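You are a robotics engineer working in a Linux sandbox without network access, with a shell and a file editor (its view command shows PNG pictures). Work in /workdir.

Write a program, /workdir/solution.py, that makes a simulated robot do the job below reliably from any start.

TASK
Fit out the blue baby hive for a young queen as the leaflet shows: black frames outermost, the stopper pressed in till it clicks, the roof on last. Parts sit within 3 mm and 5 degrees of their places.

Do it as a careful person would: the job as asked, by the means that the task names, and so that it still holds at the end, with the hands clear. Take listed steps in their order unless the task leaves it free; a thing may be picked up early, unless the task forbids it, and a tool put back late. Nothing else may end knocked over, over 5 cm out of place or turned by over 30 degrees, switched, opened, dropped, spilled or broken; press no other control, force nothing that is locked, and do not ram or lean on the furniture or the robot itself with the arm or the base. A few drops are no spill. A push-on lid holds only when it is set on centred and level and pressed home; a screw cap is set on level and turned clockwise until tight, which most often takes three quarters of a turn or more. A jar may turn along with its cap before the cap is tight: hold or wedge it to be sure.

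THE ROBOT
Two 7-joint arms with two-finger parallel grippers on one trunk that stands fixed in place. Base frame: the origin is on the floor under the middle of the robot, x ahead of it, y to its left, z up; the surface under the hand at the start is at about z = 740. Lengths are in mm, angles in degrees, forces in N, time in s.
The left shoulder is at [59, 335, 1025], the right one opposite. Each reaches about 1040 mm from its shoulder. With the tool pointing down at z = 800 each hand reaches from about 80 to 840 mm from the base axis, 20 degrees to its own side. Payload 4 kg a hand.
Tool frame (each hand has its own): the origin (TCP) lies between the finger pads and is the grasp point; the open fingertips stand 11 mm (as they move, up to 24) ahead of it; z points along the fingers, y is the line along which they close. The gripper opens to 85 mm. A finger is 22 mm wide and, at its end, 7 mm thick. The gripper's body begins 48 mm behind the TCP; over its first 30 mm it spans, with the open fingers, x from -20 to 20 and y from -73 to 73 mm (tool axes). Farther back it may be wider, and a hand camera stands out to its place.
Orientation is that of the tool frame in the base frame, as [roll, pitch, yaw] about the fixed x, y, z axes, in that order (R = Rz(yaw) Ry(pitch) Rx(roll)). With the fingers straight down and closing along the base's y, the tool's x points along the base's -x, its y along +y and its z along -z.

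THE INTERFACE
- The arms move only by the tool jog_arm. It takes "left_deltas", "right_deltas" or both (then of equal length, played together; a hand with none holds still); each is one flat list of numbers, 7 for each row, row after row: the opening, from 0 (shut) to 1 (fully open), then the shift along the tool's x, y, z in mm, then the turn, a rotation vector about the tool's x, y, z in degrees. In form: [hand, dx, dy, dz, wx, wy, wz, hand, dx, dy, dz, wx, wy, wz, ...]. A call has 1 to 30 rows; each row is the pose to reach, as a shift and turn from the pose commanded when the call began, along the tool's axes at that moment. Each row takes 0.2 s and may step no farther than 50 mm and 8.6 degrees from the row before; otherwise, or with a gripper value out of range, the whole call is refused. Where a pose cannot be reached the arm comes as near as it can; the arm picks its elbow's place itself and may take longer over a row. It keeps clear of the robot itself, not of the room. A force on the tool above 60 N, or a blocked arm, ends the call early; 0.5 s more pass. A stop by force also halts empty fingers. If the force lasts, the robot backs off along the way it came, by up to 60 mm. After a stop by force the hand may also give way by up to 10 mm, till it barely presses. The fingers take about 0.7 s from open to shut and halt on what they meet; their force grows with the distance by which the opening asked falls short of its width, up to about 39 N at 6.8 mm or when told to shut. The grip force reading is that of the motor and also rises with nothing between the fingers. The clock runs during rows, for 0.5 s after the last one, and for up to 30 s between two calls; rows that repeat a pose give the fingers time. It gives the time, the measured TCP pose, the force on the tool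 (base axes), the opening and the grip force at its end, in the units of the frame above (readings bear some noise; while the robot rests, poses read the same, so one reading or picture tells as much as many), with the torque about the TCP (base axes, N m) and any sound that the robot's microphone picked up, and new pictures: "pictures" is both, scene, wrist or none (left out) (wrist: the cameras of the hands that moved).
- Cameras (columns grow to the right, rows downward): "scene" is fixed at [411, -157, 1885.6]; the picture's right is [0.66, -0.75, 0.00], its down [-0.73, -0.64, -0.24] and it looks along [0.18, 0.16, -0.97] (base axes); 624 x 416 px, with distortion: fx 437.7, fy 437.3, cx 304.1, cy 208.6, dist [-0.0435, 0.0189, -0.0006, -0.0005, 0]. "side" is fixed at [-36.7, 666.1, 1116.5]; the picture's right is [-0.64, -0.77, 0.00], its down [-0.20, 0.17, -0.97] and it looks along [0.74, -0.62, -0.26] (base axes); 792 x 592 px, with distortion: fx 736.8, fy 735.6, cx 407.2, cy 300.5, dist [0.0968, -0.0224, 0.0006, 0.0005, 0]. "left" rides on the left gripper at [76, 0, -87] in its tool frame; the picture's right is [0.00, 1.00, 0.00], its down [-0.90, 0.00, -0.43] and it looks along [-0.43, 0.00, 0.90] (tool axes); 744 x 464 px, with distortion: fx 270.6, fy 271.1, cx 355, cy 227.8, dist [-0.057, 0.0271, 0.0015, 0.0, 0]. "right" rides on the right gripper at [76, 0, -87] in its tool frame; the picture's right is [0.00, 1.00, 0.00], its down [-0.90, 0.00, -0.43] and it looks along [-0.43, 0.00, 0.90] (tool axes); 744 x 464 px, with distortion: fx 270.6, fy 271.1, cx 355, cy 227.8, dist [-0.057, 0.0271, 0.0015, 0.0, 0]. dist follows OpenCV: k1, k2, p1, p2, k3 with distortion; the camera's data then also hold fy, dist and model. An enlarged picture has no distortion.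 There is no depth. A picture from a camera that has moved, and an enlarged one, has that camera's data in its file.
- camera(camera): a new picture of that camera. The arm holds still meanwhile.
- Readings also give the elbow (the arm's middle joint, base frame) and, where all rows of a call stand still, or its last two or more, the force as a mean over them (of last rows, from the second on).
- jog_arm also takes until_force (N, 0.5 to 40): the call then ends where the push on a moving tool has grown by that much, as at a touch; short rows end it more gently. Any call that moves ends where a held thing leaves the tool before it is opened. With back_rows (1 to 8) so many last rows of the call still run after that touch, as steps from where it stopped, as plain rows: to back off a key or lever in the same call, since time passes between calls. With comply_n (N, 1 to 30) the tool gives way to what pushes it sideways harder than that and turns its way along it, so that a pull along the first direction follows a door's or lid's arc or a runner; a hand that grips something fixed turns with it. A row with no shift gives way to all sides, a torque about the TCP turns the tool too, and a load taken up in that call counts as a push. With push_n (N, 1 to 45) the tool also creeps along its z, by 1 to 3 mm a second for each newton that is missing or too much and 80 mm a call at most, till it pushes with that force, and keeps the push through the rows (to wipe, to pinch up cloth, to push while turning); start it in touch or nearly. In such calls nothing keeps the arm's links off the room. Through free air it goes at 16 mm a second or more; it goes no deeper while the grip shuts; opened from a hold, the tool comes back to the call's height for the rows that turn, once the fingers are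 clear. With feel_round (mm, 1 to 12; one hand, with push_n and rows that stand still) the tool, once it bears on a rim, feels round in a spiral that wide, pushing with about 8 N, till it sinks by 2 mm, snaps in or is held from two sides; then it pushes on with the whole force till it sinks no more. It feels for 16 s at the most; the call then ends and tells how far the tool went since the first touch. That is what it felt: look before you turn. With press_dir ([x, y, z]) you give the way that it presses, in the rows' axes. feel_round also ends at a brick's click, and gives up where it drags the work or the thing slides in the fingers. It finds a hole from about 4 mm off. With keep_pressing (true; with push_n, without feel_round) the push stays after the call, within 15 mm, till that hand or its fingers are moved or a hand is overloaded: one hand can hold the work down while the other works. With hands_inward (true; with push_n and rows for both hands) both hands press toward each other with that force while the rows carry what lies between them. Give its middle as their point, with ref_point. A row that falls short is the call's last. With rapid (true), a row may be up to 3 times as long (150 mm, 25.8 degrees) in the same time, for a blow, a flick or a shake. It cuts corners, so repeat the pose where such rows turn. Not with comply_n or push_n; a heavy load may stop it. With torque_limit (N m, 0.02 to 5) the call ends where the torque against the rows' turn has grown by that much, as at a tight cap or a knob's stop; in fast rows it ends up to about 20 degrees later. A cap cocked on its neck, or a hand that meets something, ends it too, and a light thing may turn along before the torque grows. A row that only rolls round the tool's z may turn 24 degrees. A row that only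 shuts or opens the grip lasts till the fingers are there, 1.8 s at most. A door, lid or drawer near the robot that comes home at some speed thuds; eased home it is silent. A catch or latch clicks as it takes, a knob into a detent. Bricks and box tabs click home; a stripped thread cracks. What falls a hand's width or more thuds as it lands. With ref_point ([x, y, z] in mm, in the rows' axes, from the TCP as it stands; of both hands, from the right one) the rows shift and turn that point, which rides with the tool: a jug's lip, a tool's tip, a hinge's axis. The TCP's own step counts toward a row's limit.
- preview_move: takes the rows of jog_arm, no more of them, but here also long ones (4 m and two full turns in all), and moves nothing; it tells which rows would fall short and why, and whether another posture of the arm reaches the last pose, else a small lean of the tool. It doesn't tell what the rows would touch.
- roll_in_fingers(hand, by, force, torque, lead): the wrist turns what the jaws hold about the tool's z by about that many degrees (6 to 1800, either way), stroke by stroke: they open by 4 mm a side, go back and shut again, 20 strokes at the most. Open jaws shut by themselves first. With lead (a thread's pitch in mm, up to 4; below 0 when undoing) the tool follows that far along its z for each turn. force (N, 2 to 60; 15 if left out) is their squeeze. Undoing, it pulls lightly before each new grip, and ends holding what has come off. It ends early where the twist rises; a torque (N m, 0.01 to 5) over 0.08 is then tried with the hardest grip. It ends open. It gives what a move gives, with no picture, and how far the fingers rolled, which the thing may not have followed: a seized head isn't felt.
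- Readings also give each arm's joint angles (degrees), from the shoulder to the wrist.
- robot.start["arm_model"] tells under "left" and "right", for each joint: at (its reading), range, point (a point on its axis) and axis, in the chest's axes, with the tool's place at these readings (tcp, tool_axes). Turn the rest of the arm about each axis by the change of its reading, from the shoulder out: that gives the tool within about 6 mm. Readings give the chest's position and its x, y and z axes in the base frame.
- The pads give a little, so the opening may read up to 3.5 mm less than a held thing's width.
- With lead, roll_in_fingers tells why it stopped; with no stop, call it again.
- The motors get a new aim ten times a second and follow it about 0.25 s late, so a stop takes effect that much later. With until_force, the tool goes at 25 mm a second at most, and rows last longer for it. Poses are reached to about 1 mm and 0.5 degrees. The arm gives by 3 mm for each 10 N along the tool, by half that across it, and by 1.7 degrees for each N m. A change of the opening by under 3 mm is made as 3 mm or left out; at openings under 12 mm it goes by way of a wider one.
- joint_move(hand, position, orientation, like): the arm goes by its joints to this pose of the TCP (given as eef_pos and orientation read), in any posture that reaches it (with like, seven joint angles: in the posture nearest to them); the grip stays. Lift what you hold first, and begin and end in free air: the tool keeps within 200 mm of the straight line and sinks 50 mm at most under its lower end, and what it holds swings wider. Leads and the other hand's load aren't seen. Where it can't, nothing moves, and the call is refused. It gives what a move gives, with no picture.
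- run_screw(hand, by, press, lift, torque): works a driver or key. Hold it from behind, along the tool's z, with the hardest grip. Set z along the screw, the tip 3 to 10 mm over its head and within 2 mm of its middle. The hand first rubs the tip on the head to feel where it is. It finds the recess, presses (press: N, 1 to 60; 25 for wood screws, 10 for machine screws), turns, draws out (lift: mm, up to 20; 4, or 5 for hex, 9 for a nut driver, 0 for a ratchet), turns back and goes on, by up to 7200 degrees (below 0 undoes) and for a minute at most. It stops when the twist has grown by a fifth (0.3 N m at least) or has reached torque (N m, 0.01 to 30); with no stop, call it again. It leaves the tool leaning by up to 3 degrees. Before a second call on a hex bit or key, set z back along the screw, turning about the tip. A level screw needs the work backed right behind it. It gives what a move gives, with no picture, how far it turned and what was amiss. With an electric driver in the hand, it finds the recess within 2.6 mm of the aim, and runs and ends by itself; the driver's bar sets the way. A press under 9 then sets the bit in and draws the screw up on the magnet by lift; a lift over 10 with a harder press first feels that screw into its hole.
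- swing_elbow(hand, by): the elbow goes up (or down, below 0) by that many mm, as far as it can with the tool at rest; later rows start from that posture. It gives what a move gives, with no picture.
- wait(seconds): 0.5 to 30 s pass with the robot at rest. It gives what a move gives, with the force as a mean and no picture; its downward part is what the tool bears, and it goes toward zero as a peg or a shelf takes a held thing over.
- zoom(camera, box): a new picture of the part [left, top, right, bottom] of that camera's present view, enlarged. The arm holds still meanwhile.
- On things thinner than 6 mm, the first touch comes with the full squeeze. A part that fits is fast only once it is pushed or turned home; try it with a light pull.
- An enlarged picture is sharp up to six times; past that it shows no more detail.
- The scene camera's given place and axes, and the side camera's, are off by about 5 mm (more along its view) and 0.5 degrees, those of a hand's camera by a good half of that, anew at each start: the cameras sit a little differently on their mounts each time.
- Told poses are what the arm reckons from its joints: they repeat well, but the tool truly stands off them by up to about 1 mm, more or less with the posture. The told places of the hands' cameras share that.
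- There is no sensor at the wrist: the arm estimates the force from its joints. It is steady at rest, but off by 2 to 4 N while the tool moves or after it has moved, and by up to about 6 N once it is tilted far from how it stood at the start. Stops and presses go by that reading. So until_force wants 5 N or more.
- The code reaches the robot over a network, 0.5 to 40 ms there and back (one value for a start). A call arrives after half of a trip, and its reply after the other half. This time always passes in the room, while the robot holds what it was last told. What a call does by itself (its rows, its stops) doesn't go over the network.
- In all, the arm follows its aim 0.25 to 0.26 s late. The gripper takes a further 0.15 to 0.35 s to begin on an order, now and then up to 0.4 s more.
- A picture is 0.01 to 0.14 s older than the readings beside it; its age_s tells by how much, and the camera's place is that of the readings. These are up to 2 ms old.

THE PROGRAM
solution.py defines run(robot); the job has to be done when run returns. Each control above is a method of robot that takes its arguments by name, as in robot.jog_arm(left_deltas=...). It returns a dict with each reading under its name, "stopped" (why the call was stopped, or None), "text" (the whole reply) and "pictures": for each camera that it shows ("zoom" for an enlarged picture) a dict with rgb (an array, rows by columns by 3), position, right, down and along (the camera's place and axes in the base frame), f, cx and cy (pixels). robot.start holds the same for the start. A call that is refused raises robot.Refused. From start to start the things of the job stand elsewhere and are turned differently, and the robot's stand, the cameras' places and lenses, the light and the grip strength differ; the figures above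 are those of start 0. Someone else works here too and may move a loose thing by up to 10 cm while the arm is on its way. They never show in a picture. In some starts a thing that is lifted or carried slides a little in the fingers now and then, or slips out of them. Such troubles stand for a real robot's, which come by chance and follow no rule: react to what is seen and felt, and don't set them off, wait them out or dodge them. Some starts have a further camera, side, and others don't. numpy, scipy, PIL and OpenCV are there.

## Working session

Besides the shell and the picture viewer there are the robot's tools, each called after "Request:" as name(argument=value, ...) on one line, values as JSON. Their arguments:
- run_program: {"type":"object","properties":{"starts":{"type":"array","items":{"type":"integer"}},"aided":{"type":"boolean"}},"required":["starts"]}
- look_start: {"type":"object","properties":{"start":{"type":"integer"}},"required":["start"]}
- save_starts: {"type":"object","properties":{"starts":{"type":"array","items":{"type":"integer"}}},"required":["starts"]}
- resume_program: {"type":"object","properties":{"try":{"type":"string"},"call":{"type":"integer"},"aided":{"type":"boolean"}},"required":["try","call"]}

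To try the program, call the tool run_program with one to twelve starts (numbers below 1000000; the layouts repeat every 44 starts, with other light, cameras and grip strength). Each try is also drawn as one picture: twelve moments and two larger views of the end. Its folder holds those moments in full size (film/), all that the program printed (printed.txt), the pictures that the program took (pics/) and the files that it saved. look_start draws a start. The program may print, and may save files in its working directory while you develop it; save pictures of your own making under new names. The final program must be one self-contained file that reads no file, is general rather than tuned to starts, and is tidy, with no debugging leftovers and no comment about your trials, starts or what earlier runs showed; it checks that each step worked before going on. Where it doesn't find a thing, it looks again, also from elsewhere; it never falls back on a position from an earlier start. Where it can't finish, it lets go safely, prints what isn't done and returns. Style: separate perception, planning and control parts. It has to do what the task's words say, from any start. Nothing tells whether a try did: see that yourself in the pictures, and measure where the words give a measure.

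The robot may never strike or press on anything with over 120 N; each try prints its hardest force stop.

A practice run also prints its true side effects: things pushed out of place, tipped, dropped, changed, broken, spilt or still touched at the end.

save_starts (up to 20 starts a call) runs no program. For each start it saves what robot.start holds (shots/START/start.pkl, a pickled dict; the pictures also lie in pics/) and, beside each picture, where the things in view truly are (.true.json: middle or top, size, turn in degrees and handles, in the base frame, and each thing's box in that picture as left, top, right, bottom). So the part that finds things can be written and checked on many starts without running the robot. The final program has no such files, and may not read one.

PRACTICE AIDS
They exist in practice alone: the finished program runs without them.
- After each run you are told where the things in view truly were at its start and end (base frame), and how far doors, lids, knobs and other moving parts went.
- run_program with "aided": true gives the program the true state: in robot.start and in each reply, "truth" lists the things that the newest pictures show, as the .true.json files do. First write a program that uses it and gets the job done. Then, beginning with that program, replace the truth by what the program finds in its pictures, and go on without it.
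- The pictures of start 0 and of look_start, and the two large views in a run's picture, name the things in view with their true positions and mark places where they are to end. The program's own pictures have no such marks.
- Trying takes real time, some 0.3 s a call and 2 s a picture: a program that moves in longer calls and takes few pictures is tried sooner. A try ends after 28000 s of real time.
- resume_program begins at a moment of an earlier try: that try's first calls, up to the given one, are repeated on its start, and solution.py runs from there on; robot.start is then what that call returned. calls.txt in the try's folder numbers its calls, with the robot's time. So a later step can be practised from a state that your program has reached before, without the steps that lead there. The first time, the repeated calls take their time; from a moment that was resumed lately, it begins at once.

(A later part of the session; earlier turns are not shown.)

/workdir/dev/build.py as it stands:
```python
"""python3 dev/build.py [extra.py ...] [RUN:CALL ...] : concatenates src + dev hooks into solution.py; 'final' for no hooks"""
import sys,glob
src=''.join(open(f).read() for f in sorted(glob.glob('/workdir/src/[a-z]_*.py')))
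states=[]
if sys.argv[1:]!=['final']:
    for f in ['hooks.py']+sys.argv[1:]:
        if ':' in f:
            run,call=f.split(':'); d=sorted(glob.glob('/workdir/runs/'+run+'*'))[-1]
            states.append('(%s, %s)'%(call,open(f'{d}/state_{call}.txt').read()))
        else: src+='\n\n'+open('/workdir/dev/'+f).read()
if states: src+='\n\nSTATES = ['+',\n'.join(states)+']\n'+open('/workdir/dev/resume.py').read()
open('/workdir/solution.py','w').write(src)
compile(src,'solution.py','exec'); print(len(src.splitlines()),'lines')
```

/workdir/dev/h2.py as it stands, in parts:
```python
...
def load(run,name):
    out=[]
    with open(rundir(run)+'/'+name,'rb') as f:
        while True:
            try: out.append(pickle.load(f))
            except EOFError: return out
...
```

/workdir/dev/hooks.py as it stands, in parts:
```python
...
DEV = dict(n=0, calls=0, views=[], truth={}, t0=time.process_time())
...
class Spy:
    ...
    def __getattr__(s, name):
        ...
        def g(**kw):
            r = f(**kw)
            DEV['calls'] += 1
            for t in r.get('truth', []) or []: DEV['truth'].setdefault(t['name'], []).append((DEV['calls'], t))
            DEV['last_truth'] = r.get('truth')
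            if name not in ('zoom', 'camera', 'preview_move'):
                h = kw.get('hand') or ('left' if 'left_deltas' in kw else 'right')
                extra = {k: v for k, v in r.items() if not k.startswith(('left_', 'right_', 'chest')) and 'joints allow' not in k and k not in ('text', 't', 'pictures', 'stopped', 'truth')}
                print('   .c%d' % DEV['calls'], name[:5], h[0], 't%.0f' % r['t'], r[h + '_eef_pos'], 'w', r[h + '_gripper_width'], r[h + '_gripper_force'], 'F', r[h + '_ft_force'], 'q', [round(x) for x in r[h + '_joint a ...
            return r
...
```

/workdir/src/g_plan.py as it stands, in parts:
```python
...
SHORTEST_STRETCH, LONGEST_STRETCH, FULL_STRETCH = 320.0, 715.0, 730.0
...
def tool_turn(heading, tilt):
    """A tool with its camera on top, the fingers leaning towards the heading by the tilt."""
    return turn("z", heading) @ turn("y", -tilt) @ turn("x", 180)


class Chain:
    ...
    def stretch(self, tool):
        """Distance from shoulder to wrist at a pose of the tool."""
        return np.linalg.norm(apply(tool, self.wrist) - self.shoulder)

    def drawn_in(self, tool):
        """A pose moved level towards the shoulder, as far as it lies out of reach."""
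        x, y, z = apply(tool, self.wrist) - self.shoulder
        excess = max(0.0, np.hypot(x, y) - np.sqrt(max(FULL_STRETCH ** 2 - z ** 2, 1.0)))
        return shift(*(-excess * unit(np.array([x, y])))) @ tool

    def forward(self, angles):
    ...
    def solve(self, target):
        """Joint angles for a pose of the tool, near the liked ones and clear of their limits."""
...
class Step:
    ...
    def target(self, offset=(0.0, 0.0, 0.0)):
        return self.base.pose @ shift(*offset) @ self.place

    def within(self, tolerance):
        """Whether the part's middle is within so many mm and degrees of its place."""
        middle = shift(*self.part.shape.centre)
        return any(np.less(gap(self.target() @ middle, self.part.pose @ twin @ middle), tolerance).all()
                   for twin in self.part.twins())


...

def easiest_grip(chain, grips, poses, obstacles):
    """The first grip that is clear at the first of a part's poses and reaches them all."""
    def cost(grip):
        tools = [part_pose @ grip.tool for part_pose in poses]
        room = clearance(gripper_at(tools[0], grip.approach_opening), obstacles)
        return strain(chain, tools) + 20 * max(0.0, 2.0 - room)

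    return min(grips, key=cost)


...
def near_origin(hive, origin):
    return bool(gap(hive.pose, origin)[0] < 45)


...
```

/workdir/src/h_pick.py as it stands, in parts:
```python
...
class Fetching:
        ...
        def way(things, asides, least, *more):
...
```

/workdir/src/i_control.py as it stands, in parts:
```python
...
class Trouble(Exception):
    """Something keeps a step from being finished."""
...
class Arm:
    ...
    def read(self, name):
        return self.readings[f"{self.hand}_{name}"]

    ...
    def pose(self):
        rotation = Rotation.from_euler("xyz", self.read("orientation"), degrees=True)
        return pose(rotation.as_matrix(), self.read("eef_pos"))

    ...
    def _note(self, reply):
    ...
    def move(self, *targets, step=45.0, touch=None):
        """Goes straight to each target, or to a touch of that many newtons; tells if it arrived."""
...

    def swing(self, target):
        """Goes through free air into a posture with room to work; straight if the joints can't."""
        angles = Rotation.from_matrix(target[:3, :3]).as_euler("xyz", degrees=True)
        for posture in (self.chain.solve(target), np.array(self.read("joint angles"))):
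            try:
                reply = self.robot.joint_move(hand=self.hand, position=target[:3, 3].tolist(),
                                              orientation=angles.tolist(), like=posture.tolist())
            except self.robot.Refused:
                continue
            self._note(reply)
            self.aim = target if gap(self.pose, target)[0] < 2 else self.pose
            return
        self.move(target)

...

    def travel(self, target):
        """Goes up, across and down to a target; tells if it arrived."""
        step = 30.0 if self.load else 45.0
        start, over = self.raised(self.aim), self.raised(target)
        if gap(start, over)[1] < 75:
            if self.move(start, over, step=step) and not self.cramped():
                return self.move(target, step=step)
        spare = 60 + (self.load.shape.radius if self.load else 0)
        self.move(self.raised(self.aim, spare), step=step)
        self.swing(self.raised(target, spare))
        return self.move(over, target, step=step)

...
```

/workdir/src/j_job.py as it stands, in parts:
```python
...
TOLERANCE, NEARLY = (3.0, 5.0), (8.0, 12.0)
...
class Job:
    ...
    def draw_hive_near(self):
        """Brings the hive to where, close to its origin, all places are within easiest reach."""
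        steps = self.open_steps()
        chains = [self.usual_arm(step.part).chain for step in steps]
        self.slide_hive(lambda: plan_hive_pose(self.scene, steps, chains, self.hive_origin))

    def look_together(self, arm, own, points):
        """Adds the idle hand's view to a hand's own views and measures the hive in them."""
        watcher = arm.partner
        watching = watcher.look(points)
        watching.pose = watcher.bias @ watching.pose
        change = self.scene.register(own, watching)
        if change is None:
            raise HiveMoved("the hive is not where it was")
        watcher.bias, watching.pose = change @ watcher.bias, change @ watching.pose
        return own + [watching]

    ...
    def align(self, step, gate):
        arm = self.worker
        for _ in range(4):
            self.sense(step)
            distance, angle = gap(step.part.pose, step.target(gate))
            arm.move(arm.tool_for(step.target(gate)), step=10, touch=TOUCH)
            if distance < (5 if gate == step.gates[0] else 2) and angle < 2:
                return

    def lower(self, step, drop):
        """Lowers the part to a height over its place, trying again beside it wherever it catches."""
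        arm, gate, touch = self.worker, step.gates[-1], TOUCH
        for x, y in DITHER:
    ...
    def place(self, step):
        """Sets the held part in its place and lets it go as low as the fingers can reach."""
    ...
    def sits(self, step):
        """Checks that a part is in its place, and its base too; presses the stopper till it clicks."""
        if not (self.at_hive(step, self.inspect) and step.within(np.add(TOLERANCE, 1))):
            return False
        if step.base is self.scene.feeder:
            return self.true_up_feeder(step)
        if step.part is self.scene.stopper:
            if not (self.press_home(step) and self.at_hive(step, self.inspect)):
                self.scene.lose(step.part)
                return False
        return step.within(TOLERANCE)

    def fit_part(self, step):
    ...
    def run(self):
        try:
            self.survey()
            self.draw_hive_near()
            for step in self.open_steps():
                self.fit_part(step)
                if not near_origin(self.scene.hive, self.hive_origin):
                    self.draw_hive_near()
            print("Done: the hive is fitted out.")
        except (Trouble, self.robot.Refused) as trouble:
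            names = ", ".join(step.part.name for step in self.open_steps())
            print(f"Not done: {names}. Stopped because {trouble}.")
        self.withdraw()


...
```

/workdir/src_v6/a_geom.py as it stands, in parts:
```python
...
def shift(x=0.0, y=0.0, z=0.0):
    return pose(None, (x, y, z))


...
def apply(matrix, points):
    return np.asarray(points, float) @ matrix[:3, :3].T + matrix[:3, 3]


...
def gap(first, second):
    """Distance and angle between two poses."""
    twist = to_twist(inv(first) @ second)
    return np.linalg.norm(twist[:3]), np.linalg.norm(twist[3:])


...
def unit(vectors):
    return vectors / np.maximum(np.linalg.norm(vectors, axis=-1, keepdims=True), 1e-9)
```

```bash
cd /workdir; cat > dev/twist.py <<'E'
def run(robot):
    job = Job(robot); arm = job.left; job.skyline = arm.skyline = job.right.skyline = lambda: 900.0
    def q(): return [round(x) for x in arm.read('joint angles')]
    def jm(tag, target, like):
        angles = Rotation.from_matrix(target[:3, :3]).as_euler("xyz", degrees=True)
        try:
            r = robot.joint_move(hand='left', position=target[:3, 3].tolist(), orientation=angles.tolist(), **({'like': list(map(float, like))} if like is not None else {}))
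            arm._note(r); arm.aim = arm.pose; print(tag, 'ok', q()); return True
        except robot.Refused as e:
            print(tag, 'REF', str(e)[-150:]); return False
    fk = lambda a: arm.chain.forward(np.array(a, float))[0]
    job.right.swing(job.right.home)
    def twist():
        for a in ([46, -15, 49, 108, 11, 42, 1], [96, -56, 82, 113, -10, 30, 23], [115, -65, 93, 115, -4, 11, 26]):
            jm('tw', fk(a), a)
        goal = shift(803, -112, 1040) @ tool_turn(5, 50)
        arm.move(goal); print('twisted', q(), arm.pose[:3, 3].round())
        return goal
    goal = twist()
    for back in (0, 8, 30):
        over = shift(-0.8 * back, 0.6 * back) @ arm.chain.drawn_in(shift(z=60) @ goal)
        if jm('back%d st%.0f' % (back, arm.chain.stretch(over)), over, arm.chain.solve(over)): break
    else:
        if not jm('home', arm.home, arm.chain.solve(arm.home)):
            arm.move(arm.home); jm('home2', arm.home, arm.chain.solve(arm.home))
    jm('home', arm.home, arm.chain.solve(arm.home))
    for name, g in (('fond', goal), ('feed', shift(780, -130, 1040) @ tool_turn(-85, 50)), ('up', shift(800, 200, 1040) @ tool_turn(0, 15))):
        for back in (0, 4, 8, 12, 20):
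            over = arm.chain.drawn_in(shift(x=150, z=60) @ g)
            d = unit(np.r_[(apply(over, arm.chain.wrist) - arm.chain.shoulder)[:2], 0])
            over = shift(*(-back * d)) @ over
            if jm('%s st%.0f' % (name, arm.chain.stretch(over)), over, arm.chain.solve(over)): break
        jm('h', arm.home, arm.chain.solve(arm.home))
E
python3 dev/build.py twist.py
```

```text
2803 lines
```

Request:
run_program(starts=[214], aided=true)

```text
start 214: the program ran to its end; ended at 76 s after 16 calls; force stops 0; side effects: none; picture: runs/044_start214/film.png
truly, at the start (base frame, mm): baby hive middle [798.0, -36.0, 797.0], turned -91.0 degrees; queen excluder middle [605.0, 328.0, 796.0], turned -90.0 degrees; feeder middle [605.0, 397.0, 796.0], turned -90.0 degrees; fondant block middle [645.0, 175.0, 784.0], turned -90.0 degrees; entrance slide middle [638.0, 257.0, 774.0], turned -90.0 degrees; fondant block middle [575.0, 175.0, 784.0], turned -90.0 degrees; vent slide middle [568.0, 257.0, 774.0], turned -90.0 degrees; foundation frame middle [763.0, 335.0, 800.0], turned -90.0 degrees; comb frame middle [763.0, 385.0, 800.0], turned -90.0 degrees; comb frame middle [763.0, 235.0, 800.0], turned -90.0 degrees; comb frame middle [763.0, 185.0, 800.0], turned -90.0 degrees; foundation frame middle [763.0, 285.0, 800.0], turned -90.0 degrees; inner cover middle [598.0, -328.0, 759.0], turned -84.0 degrees; hive roof middle [758.0, -338.0, 777.0], turned -84.0 degrees; feed hole stopper middle [612.0, -478.0, 757.0], turned -84.0 degrees; comb board middle [685.0, 285.0, 787.0], turned -90.0 degrees
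truly, at the end (base frame, mm): baby hive middle [798.0, -36.0, 797.0], turned -91.0 degrees; queen excluder middle [605.0, 328.0, 796.0], turned -90.0 degrees; feeder middle [605.0, 397.0, 796.0], turned -90.0 degrees; fondant block middle [645.0, 175.0, 784.0], turned -90.0 degrees; entrance slide middle [638.0, 257.0, 774.0], turned -90.0 degrees; fondant block middle [575.0, 175.0, 784.0], turned -90.0 degrees; vent slide middle [568.0, 257.0, 774.0], turned -90.0 degrees; foundation frame middle [763.0, 335.0, 800.0], turned -90.0 degrees; comb frame middle [763.0, 385.0, 800.0], turned -90.0 degrees; comb frame middle [763.0, 235.0, 800.0], turned -90.0 degrees; comb frame middle [763.0, 185.0, 800.0], turned -90.0 degrees; foundation frame middle [763.0, 285.0, 800.0], turned -90.0 degrees; inner cover middle [598.0, -328.0, 759.0], turned -84.0 degrees; hive roof middle [758.0, -338.0, 777.0], turned -84.0 degrees; feed hole stopper middle [612.0, -478.0, 757.0], turned -84.0 degrees
tw ok [46, -15, 49, 108, 12, 42, 0]
tw ok [96, -56, 82, 113, -10, 30, 23]
tw ok [115, -65, 93, 115, -6, 11, 28]
twisted [175, -62, 95, 80, 108, 65, -86] [ 746.  -24. 1046.]
back0 st730 REF it found no way there; nothing moved
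back8 st723 REF it found no way there; nothing moved
back30 st702 REF it found no way there; nothing moved
home ok [-83, 45, -124, 106, 64, 71, -45]
home ok [-84, 45, -124, 106, 64, 71, -45]
fond st730 ok [29, 65, -58, 16, 90, 72, -49]
h ok [-84, 45, -124, 106, 64, 71, -45]
feed st730 ok [9, 70, -102, 16, 54, 83, 53]
h ok [-84, 45, -124, 106, 64, 71, -44]
up st730 ok [3, 58, -74, 14, 70, 102, -17]
h ok [-83, 45, -124, 106, 64, 71, -45]
```

```bash
cd /workdir; cp -r src src_v7; python3 - <<'E'
import re
def sub(f,a,b):
    s=open(f).read(); assert s.count(a)==1,(f,a,s.count(a)); open(f,'w').write(s.replace(a,b))
f='src/i_control.py'
s=open(f).read()
i=s.index('    def swing(self, target):'); j=s.index('    def travel(self, target):')
s=s[:i]+'''    def _by_joints(self, target, posture=None):
        """Goes by the joints to a pose, in a posture with room to work; tells if there was a way."""
        angles = Rotation.from_matrix(target[:3, :3]).as_euler("xyz", degrees=True)
        posture = self.chain.solve(target) if posture is None else np.array(posture)
        try:
            reply = self.robot.joint_move(hand=self.hand, position=target[:3, 3].tolist(),
                                          orientation=angles.tolist(), like=posture.tolist())
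        except self.robot.Refused:
            return False
        self._note(reply)
        self.aim = target if gap(self.pose, target)[0] < 2 else self.pose
        return True

    def swing(self, target):
        """Goes through free air by the joints, if need be by way of home; straight if they can't."""
        if not (self._by_joints(target) or self._by_joints(target, self.read("joint angles"))
                or (self._by_joints(self.home) and self._by_joints(target))):
            self.move(target)

    def cramped(self):
        """Whether a joint is near its end, or the shoulder of an empty arm has flipped over."""
        angles, (low, high) = np.array(self.read("joint angles")), self.chain.limits.T
        margins = np.delete(np.minimum(angles - low, high - angles), 3)
        return margins.min() < 12 or (angles[1] < 0 and not self.load)

'''+s[j:]
open(f,'w').write(s)

f='src/j_job.py'
sub(f,'''            if distance < (5 if gate == step.gates[0] else 2) and angle < 2:
                return

''','''            if distance < (5 if gate == step.gates[0] else 2) and angle < 2:
                return
        if distance > 20:
            raise Trouble(f"the {step.part.name} could not be brought over its place")

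''')
sub(f,'''    def look_together(self, arm, own, points):''','''    def keep_hive_near(self, step):
        """Draws the hive near again if it has strayed or, before it is covered, for the roof's sake."""
        roof_too_far = step.part is self.scene.cover and out_of_reach(self.right.chain, self.steps[-1])
        if roof_too_far or not near_origin(self.scene.hive, self.hive_origin):
            self.draw_hive_near()

    def look_together(self, arm, own, points):''')
sub(f,'''                self.fit_part(step)
                if not near_origin(self.scene.hive, self.hive_origin):
                    self.draw_hive_near()
''','''                self.keep_hive_near(step)
                self.fit_part(step)
''')
sub(f,'''        """Checks that a part is in its place, and its base too; presses the stopper till it clicks."""
''','''        """Checks that a part is in its place, and its base too; presses the stopper till it clicks.

        The roof, once it is down round the hive, is held in its place by its rim.
        """
''')
sub(f,'''                return False
        return step.within(TOLERANCE)
''','''                return False
        return step.part is self.scene.roof or step.within(TOLERANCE)
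''')
f='src/g_plan.py'
sub(f,'''def easiest_grip(chain, grips, poses, obstacles):''','''def out_of_reach(chain, step):
    """Whether an arm has to stretch right out to bring a step's part over its place."""
    over = step.target(step.gates[0])
    return min(chain.stretch(over @ grip.tool) for grip in step.grips) > FULL_STRETCH - 5


def easiest_grip(chain, grips, poses, obstacles):''')
f='dev/hooks.py'
sub(f,'''            r = f(**kw)
''','''            try: r = f(**kw)
            except s.Refused as e:
                print('! refused c%d' % DEV['calls'], name, kw.get('hand'), str(e)[-45:]); raise
''')
E
python3 dev/build.py final; python3 dev/lint.py; python3 dev/build.py trace.py goon.py; cat dev/lowdrop.py dev/dp.py dev/drop.py
```

```text
2743 lines
unused top ['run']
unused attrs []
2743 lines; >100: 100 >110: 18 >120: 0 max 118
2893 lines
# practice only: lets chosen parts go just after the lift, so that they are fetched again with the watcher parked
DEV['dropped'] = []; DEV['tail'] = 900
_take_up = Job.take_up
def take_up(s, arm, part, pick):
    rng = DEV.setdefault('rng', np.random.default_rng(int(abs(s.robot.start['left_eef_pos'][0] * 977 + s.robot.start['right_eef_pos'][1] * 131))))
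    r = _take_up(s, arm, part, pick)
    step = next(x for x in s.steps if x.part is part)
    if r and step not in DEV['dropped'] and step not in DEV.setdefault('spared', []):
        if rng.random() < {'roof': .7, 'inner cover': .6, 'stopper': .5, 'feeder': .6}.get(part.name, .25):
            DEV['dropped'].append(step)
            arm.move(shift(z=-22) @ arm.aim, step=10); arm.let_go(arm.grip.release_opening)
            raise Slipped('SET BACK %s' % part.name)
        DEV['spared'].append(step)
    return r
Job.take_up = take_up
DROP_SEED=2; DROP_P={'*':0.3}
# practice only: lets chosen parts go in mid-carry, to exercise the recovery
DEV['dropped'] = []; DEV['tail'] = 1500
_place = Job.place
def place(s, step):
    rng = DEV.setdefault('rng', np.random.default_rng(int(abs(s.robot.start['left_eef_pos'][0] * 977 + s.robot.start['right_eef_pos'][1] * 131)) + DROP_SEED))
    if step not in DEV['dropped'] and step not in DEV.setdefault('spared', []):
        if rng.random() < DROP_P.get(step.part.name, DROP_P['*']):
            DEV['dropped'].append(step); arm = s.worker
            start, over = arm.raised(arm.aim), arm.raised(arm.tool_for(step.target(step.gates[0])))
            path = eased_path(arm.aim, start, 30) + eased_path(start, over, 30)
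            k = int(rng.integers(5, len(path) - 1)); path = path[:k + 3][-MOST_ROWS:] if len(path[:k + 3]) > MOST_ROWS and False else path[:k + 3]
            if len(path) > MOST_ROWS: arm._play(path[:-20]); k -= len(path) - 20; path = path[-20:]
            back = inv(arm.aim); wide = min(FULL_OPENING, arm.grip.width + 8)
            rows = [float(v) for i, t in enumerate(path) for v in ((wide if i >= k else arm.opening) / FULL_OPENING, *to_twist(back @ t))]
            reply = s.robot.jog_arm(**{arm.hand + '_deltas': rows}); arm.opening = wide; arm.aim = path[-1]
            arm.readings.update(reply); step.part.pose = arm.pose @ arm.hold; arm.load = None
            raise Slipped('DROP %s at %s' % (step.part.name, step.part.middle().round()))
        DEV['spared'].append(step)
    return _place(s, step)
Job.place = place
```

Request:
run_program(starts=[214,258,182,192,209], aided=true)

```text
start 214: the program ran to its end; ended at 1067 s after 627 calls; force stops 0; side effects: none; picture: runs/045_start214/film.png
truly, at the start (base frame, mm): baby hive middle [798.0, -36.0, 797.0], turned -91.0 degrees; queen excluder middle [605.0, 328.0, 796.0], turned -90.0 degrees; feeder middle [605.0, 397.0, 796.0], turned -90.0 degrees; fondant block middle [645.0, 175.0, 784.0], turned -90.0 degrees; entrance slide middle [638.0, 257.0, 774.0], turned -90.0 degrees; fondant block middle [575.0, 175.0, 784.0], turned -90.0 degrees; vent slide middle [568.0, 257.0, 774.0], turned -90.0 degrees; foundation frame middle [763.0, 335.0, 800.0], turned -90.0 degrees; comb frame middle [763.0, 385.0, 800.0], turned -90.0 degrees; comb frame middle [763.0, 235.0, 800.0], turned -90.0 degrees; comb frame middle [763.0, 185.0, 800.0], turned -90.0 degrees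; foundation frame middle [763.0, 285.0, 800.0], turned -90.0 degrees; inner cover middle [598.0, -328.0, 759.0], turned -84.0 degrees; hive roof middle [758.0, -338.0, 777.0], turned -84.0 degrees; feed hole stopper middle [612.0, -478.0, 757.0], turned -84.0 degrees; comb board middle [685.0, 285.0, 787.0], turned -90.0 degrees
truly, at the end (base frame, mm): baby hive middle [679.0, -56.0, 797.0], turned -87.0 degrees; queen excluder middle [694.0, -130.0, 798.0], turned -87.0 degrees; feeder middle [696.0, -155.0, 798.0], turned -87.0 degrees; fondant block middle [675.0, -156.0, 790.0], turned -87.0 degrees; entrance slide middle [610.0, -1.0, 779.0], turned -87.0 degrees; fondant block middle [717.0, -154.0, 790.0], turned -91.0 degrees; vent slide middle [616.0, -119.0, 779.0], turned -87.0 degrees; foundation frame middle [686.0, 39.0, 804.0], turned -87.0 degrees; comb frame middle [690.0, -68.0, 804.0], turned -87.0 degrees; comb frame middle [687.0, 3.0, 804.0], turned -87.0 degrees; comb frame middle [689.0, -32.0, 804.0], turned -87.0 degrees; foundation frame middle [692.0, -105.0, 804.0], turned -87.0 degrees; inner cover middle [691.0, -55.0, 858.0], turned -87.0 degrees; hive roof middle [691.0, -57.0, 872.0], turned -87.0 degrees; feed hole stopper middle [695.0, -149.0, 857.0], turned -98.0 degrees
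! c68 the hive is not where it was
! hive again c69 right
! refused c73 joint_move right it found no way there; nothing moved
! c512 the stopper slipped out of the fingers
! located c545 v156 stopper [ 625. -481.  756.] lean 3 err 1.8 tilt 0
Done: the hive is fitted out.

start 258: the program ran to its end; ended at 962 s after 609 calls; force stops 0; side effects: none; picture: runs/045_start258/film.png
truly, at the start (base frame, mm): baby hive middle [798.0, -36.0, 797.0], turned -91.0 degrees; queen excluder middle [605.0, 328.0, 796.0], turned -90.0 degrees; feeder middle [605.0, 397.0, 796.0], turned -90.0 degrees; fondant block middle [645.0, 175.0, 784.0], turned -90.0 degrees; entrance slide middle [638.0, 257.0, 774.0], turned -90.0 degrees; fondant block middle [575.0, 175.0, 784.0], turned -90.0 degrees; vent slide middle [568.0, 257.0, 774.0], turned -90.0 degrees; foundation frame middle [763.0, 335.0, 800.0], turned -90.0 degrees; comb frame middle [763.0, 385.0, 800.0], turned -90.0 degrees; comb frame middle [763.0, 235.0, 800.0], turned -90.0 degrees; comb frame middle [763.0, 185.0, 800.0], turned -90.0 degrees; foundation frame middle [763.0, 285.0, 800.0], turned -90.0 degrees; inner cover middle [598.0, -328.0, 759.0], turned -84.0 degrees; hive roof middle [758.0, -338.0, 777.0], turned -84.0 degrees; feed hole stopper middle [612.0, -478.0, 757.0], turned -84.0 degrees; roof board middle [688.0, -345.0, 744.0], turned -84.0 degrees
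truly, at the end (base frame, mm): baby hive middle [760.0, -32.0, 797.0], turned -111.0 degrees; queen excluder middle [745.0, -105.0, 798.0], turned -111.0 degrees; feeder middle [734.0, -128.0, 798.0], turned -111.0 degrees; fondant block middle [714.0, -120.0, 790.0], turned -115.0 degrees; entrance slide middle [720.0, 48.0, 779.0], turned -111.0 degrees; fondant block middle [753.0, -136.0, 790.0], turned -112.0 degrees; vent slide middle [677.0, -63.0, 779.0], turned -111.0 degrees; foundation frame middle [804.0, 53.0, 804.0], turned -111.0 degrees; comb frame middle [765.0, -48.0, 804.0], turned -111.0 degrees; comb frame middle [791.0, 19.0, 804.0], turned -111.0 degrees; comb frame middle [778.0, -15.0, 804.0], turned -111.0 degrees; foundation frame middle [753.0, -81.0, 804.0], turned -111.0 degrees; inner cover middle [771.0, -37.0, 858.0], turned -111.0 degrees; hive roof middle [770.0, -35.0, 872.0], turned 69.0 degrees; feed hole stopper middle [737.0, -125.0, 857.0], turned -89.0 degrees
! inspect True fondant block [-0.13 -0.04  0.09 -0.51 -0.1  -4.38]
Done: the hive is fitted out.

start 182: the program ran to its end; ended at 920 s after 565 calls; force stops 0; side effects: none; picture: runs/045_start182/film.png
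truly, at the start (base frame, mm): baby hive middle [767.0, -4.0, 797.0], turned -90.0 degrees; queen excluder middle [604.0, 339.0, 796.0], turned -87.0 degrees; feeder middle [601.0, 407.0, 796.0], turned -87.0 degrees; fondant block middle [651.0, 187.0, 784.0], turned -87.0 degrees; entrance slide middle [641.0, 269.0, 774.0], turned -87.0 degrees; fondant block middle [581.0, 184.0, 784.0], turned -87.0 degrees; vent slide middle [571.0, 266.0, 774.0], turned -87.0 degrees; foundation frame middle [762.0, 353.0, 800.0], turned -87.0 degrees; comb frame middle [759.0, 402.0, 800.0], turned -87.0 degrees; comb frame middle [766.0, 253.0, 800.0], turned -87.0 degrees; comb frame middle [769.0, 203.0, 800.0], turned -87.0 degrees; foundation frame middle [764.0, 303.0, 800.0], turned -87.0 degrees; inner cover middle [602.0, -302.0, 759.0], turned -94.0 degrees; hive roof middle [758.0, -338.0, 777.0], turned -94.0 degrees; feed hole stopper middle [592.0, -453.0, 757.0], turned -94.0 degrees; roof board middle [688.0, -333.0, 744.0], turned -94.0 degrees
truly, at the end (base frame, mm): baby hive middle [729.0, -5.0, 797.0], turned -87.0 degrees; queen excluder middle [745.0, -79.0, 798.0], turned -87.0 degrees; feeder middle [747.0, -105.0, 798.0], turned -87.0 degrees; fondant block middle [726.0, -107.0, 790.0], turned -87.0 degrees; entrance slide middle [660.0, 50.0, 779.0], turned -87.0 degrees; fondant block middle [768.0, -103.0, 790.0], turned -87.0 degrees; vent slide middle [667.0, -69.0, 779.0], turned -87.0 degrees; foundation frame middle [743.0, -54.0, 804.0], turned -86.0 degrees; comb frame middle [739.0, 18.0, 804.0], turned -87.0 degrees; comb frame middle [737.0, 54.0, 804.0], turned -87.0 degrees; comb frame middle [741.0, -18.0, 804.0], turned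 -87.0 degrees; foundation frame middle [735.0, 90.0, 804.0], turned -87.0 degrees; inner cover middle [740.0, -4.0, 858.0], turned -87.0 degrees; hive roof middle [741.0, -6.0, 872.0], turned -87.0 degrees; feed hole stopper middle [746.0, -98.0, 857.0], turned -94.0 degrees
! feeder [-1.1 -0.2] [-3.1 -0.7] slide
! feeder [ 0.8 -0.5] [ 0.2 -0.7] False
Done: the hive is fitted out.

start 192: the program ran to its end; ended at 903 s after 547 calls; force stops 0; side effects: none; picture: runs/045_start192/film.png
truly, at the start (base frame, mm): baby hive middle [764.0, -22.0, 797.0], turned -89.0 degrees; queen excluder middle [586.0, 334.0, 796.0], turned -89.0 degrees; feeder middle [585.0, 403.0, 796.0], turned -89.0 degrees; fondant block middle [628.0, 181.0, 784.0], turned -89.0 degrees; entrance slide middle [620.0, 263.0, 774.0], turned -89.0 degrees; fondant block middle [558.0, 180.0, 784.0], turned -89.0 degrees; vent slide middle [550.0, 262.0, 774.0], turned -89.0 degrees; foundation frame middle [744.0, 343.0, 800.0], turned -89.0 degrees; comb frame middle [743.0, 393.0, 800.0], turned -89.0 degrees; comb frame middle [745.0, 243.0, 800.0], turned -89.0 degrees; comb frame middle [746.0, 193.0, 800.0], turned -89.0 degrees; foundation frame middle [744.0, 293.0, 800.0], turned -89.0 degrees; inner cover middle [584.0, -339.0, 759.0], turned -85.0 degrees; hive roof middle [743.0, -351.0, 777.0], turned -85.0 degrees; feed hole stopper middle [596.0, -489.0, 757.0], turned -85.0 degrees
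truly, at the end (base frame, mm): baby hive middle [725.0, -23.0, 797.0], turned -88.0 degrees; queen excluder middle [739.0, -96.0, 798.0], turned -88.0 degrees; feeder middle [740.0, -121.0, 798.0], turned -88.0 degrees; fondant block middle [719.0, -121.0, 790.0], turned -88.0 degrees; entrance slide middle [657.0, 34.0, 779.0], turned -88.0 degrees; fondant block middle [763.0, -121.0, 790.0], turned -88.0 degrees; vent slide middle [661.0, -85.0, 779.0], turned -88.0 degrees; foundation frame middle [732.0, 72.0, 804.0], turned -88.0 degrees; comb frame middle [737.0, -36.0, 804.0], turned -88.0 degrees; comb frame middle [733.0, 37.0, 804.0], turned -88.0 degrees; comb frame middle [735.0, 1.0, 804.0], turned -88.0 degrees; foundation frame middle [738.0, -72.0, 804.0], turned -88.0 degrees; inner cover middle [737.0, -22.0, 858.0], turned -88.0 degrees; hive roof middle [736.0, -22.0, 872.0], turned 92.0 degrees; feed hole stopper middle [740.0, -116.0, 857.0], turned -91.0 degrees; roof board middle [673.0, -356.0, 744.0], turned -85.0 degrees
Done: the hive is fitted out.

start 209: the program ran to its end; ended at 976 s after 574 calls; force stops 0; side effects: none; picture: runs/045_start209/film.png
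truly, at the start (base frame, mm): baby hive middle [768.0, -27.0, 797.0], turned -70.0 degrees; queen excluder middle [600.0, 334.0, 796.0], turned -93.0 degrees; feeder middle [604.0, 402.0, 796.0], turned -93.0 degrees; fondant block middle [631.0, 178.0, 784.0], turned -93.0 degrees; entrance slide middle [629.0, 261.0, 774.0], turned -93.0 degrees; fondant block middle [561.0, 182.0, 784.0], turned -93.0 degrees; vent slide middle [559.0, 264.0, 774.0], turned -93.0 degrees; foundation frame middle [758.0, 331.0, 800.0], turned -93.0 degrees; comb frame middle [761.0, 381.0, 800.0], turned -93.0 degrees; comb frame middle [752.0, 232.0, 800.0], turned -93.0 degrees; comb frame middle [750.0, 182.0, 800.0], turned -93.0 degrees; foundation frame middle [755.0, 281.0, 800.0], turned -93.0 degrees; inner cover middle [606.0, -324.0, 759.0], turned -89.0 degrees; hive roof middle [765.0, -347.0, 777.0], turned -89.0 degrees; feed hole stopper middle [608.0, -475.0, 757.0], turned -89.0 degrees; comb board middle [677.0, 286.0, 787.0], turned -93.0 degrees
truly, at the end (base frame, mm): baby hive middle [730.0, -25.0, 797.0], turned -85.0 degrees; queen excluder middle [748.0, -98.0, 798.0], turned -85.0 degrees; feeder middle [750.0, -123.0, 798.0], turned -85.0 degrees; fondant block middle [728.0, -124.0, 790.0], turned -85.0 degrees; entrance slide middle [659.0, 29.0, 779.0], turned -85.0 degrees; fondant block middle [772.0, -121.0, 790.0], turned -84.0 degrees; vent slide middle [670.0, -90.0, 779.0], turned -85.0 degrees; foundation frame middle [733.0, 71.0, 804.0], turned -85.0 degrees; comb frame middle [739.0, -1.0, 804.0], turned -85.0 degrees; comb frame middle [735.0, 35.0, 804.0], turned -85.0 degrees; comb frame middle [742.0, -37.0, 804.0], turned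 -85.0 degrees; foundation frame middle [746.0, -72.0, 804.0], turned -84.0 degrees; inner cover middle [742.0, -24.0, 858.0], turned -85.0 degrees; hive roof middle [741.0, -24.0, 872.0], turned 95.0 degrees; feed hole stopper middle [750.0, -117.0, 857.0], turned -90.0 degrees
! feeder [-3.   0.1] [-2.   0.1] [-4.8 -0.2] slide
! feeder [ 0.8 -0.2] [ 0.6 -0.2] [ 0.7 -0.4] False
Done: the hive is fitted out.
```

```bash
cd /workdir; python3 dev/err.py '045_*'; cat > dev/fang.py <<'E'
import glob,pickle,numpy as np,sys
A=[]
for d in sorted(glob.glob('/workdir/runs/03[4-9]*')+glob.glob('/workdir/runs/04[3-9]*')):
    last=None
    try: f=open(d+'/views.pkl','rb')
    except OSError: continue
    while True:
        try: r=pickle.load(f)
        except EOFError: break
        T=r['truth'] or []
        g=lambda n:[t for t in T if t['name']==n]
        if g('baby hive') and g('feeder') and len(g('fondant block'))==2 and all(abs(t['centre'][2]-789.5)<1.5 for t in g('fondant block')): last=(g('baby hive')[0]['yaw'],g('feeder')[0]['yaw'],[t['yaw'] for t in g('fondant block')])
    if last:
        w=lambda a:(a+90)%180-90
        row=[round(w(y-last[0]),1) for y in last[2]]+[round(w(last[1]-last[0]),1)]
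        A+=row[:2]
        if max(map(abs,row[:2]))>2.5: print(d[-12:],row)
A=np.abs(A); print(len(A),np.histogram(A,[0,1,2,3,4,5,6,10])[0])
E
python3 dev/fang.py
```

```text
start182 14 parts; worst fondant 2.8 [2.1 1.8 0.5] | hive 2.0 [1.7 0.9 0. ] | feeder 1.7 [1.4 0.9 0. ] | angle max 0.5 tilt 2
start192 14 parts; worst fondant 2.1 [-1.9  0.7  0.5] | vent 1.3 [ 0.1 -1.2  0. ] | inner 1.2 [-0.5  1.   0.2] | angle max 0.5 tilt 1
start209 14 parts; worst entrance 1.3 [-1.2 -0.4  0. ] | fondant 1.2 [-1.1  0.   0.5] | inner 1.1 [0.1 1.  0.2] | angle max 0.8 tilt 2
start214 14 parts; worst hive 1.9 [1.6 0.9 0. ] | fondant 1.7 [0.1 1.6 0.5] | foundation 1.3 [ 0.5  1.1 -0.3] | angle max 4.1 tilt 1
start258 14 parts; worst fondant 2.0 [-0.  -1.9  0.5] | feed 1.6 [1.  1.2 0.5] | queen 1.6 [-0.7  1.4  0. ] | angle max 3.8 tilt 2
queen excluder     [-0.   0.4  0. ] [0.6 0.6 0. ] max 1.6
feeder             [0.  0.1 0. ] [0.8 0.5 0. ] max 1.7
fondant block      [-0.   0.3  0.5] [1. 1. 0.] max 2.8
entrance slide     [-0.6 -0.4  0. ] [0.6 0.3 0. ] max 1.4
vent slide         [ 0.4 -0.7  0. ] [0.4 0.4 0. ] max 1.3
foundation frame   [ 0.1  0.2 -0.3] [0.6 0.6 0. ] max 1.3
comb frame         [ 0.1 -0.1 -0.3] [0.5 0.4 0. ] max 0.9
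inner cover        [-0.1  0.8  0.2] [0.4 0.4 0. ] max 1.3
hive roof          [0.4 0.3 0. ] [1.1 0.6 0. ] max 2.0
feed hole stopper  [-0.1  0.4  0.5] [0.6 0.5 0. ] max 1.6
/034_start56 [0.0, 3.0, 0.0]
035_start100 [-1.0, -4.0, -1.0]
/036_start53 [-3.0, -1.0, 0.0]
037_start151 [2.0, 3.0, 1.0]
039_start160 [-2.0, -4.0, 0.0]
043_start206 [0.0, -3.0, 0.0]
045_start214 [0.0, -4.0, 0.0]
045_start258 [-4.0, -1.0, 0.0]
122 [62 33 19  4  4  0  0]
```

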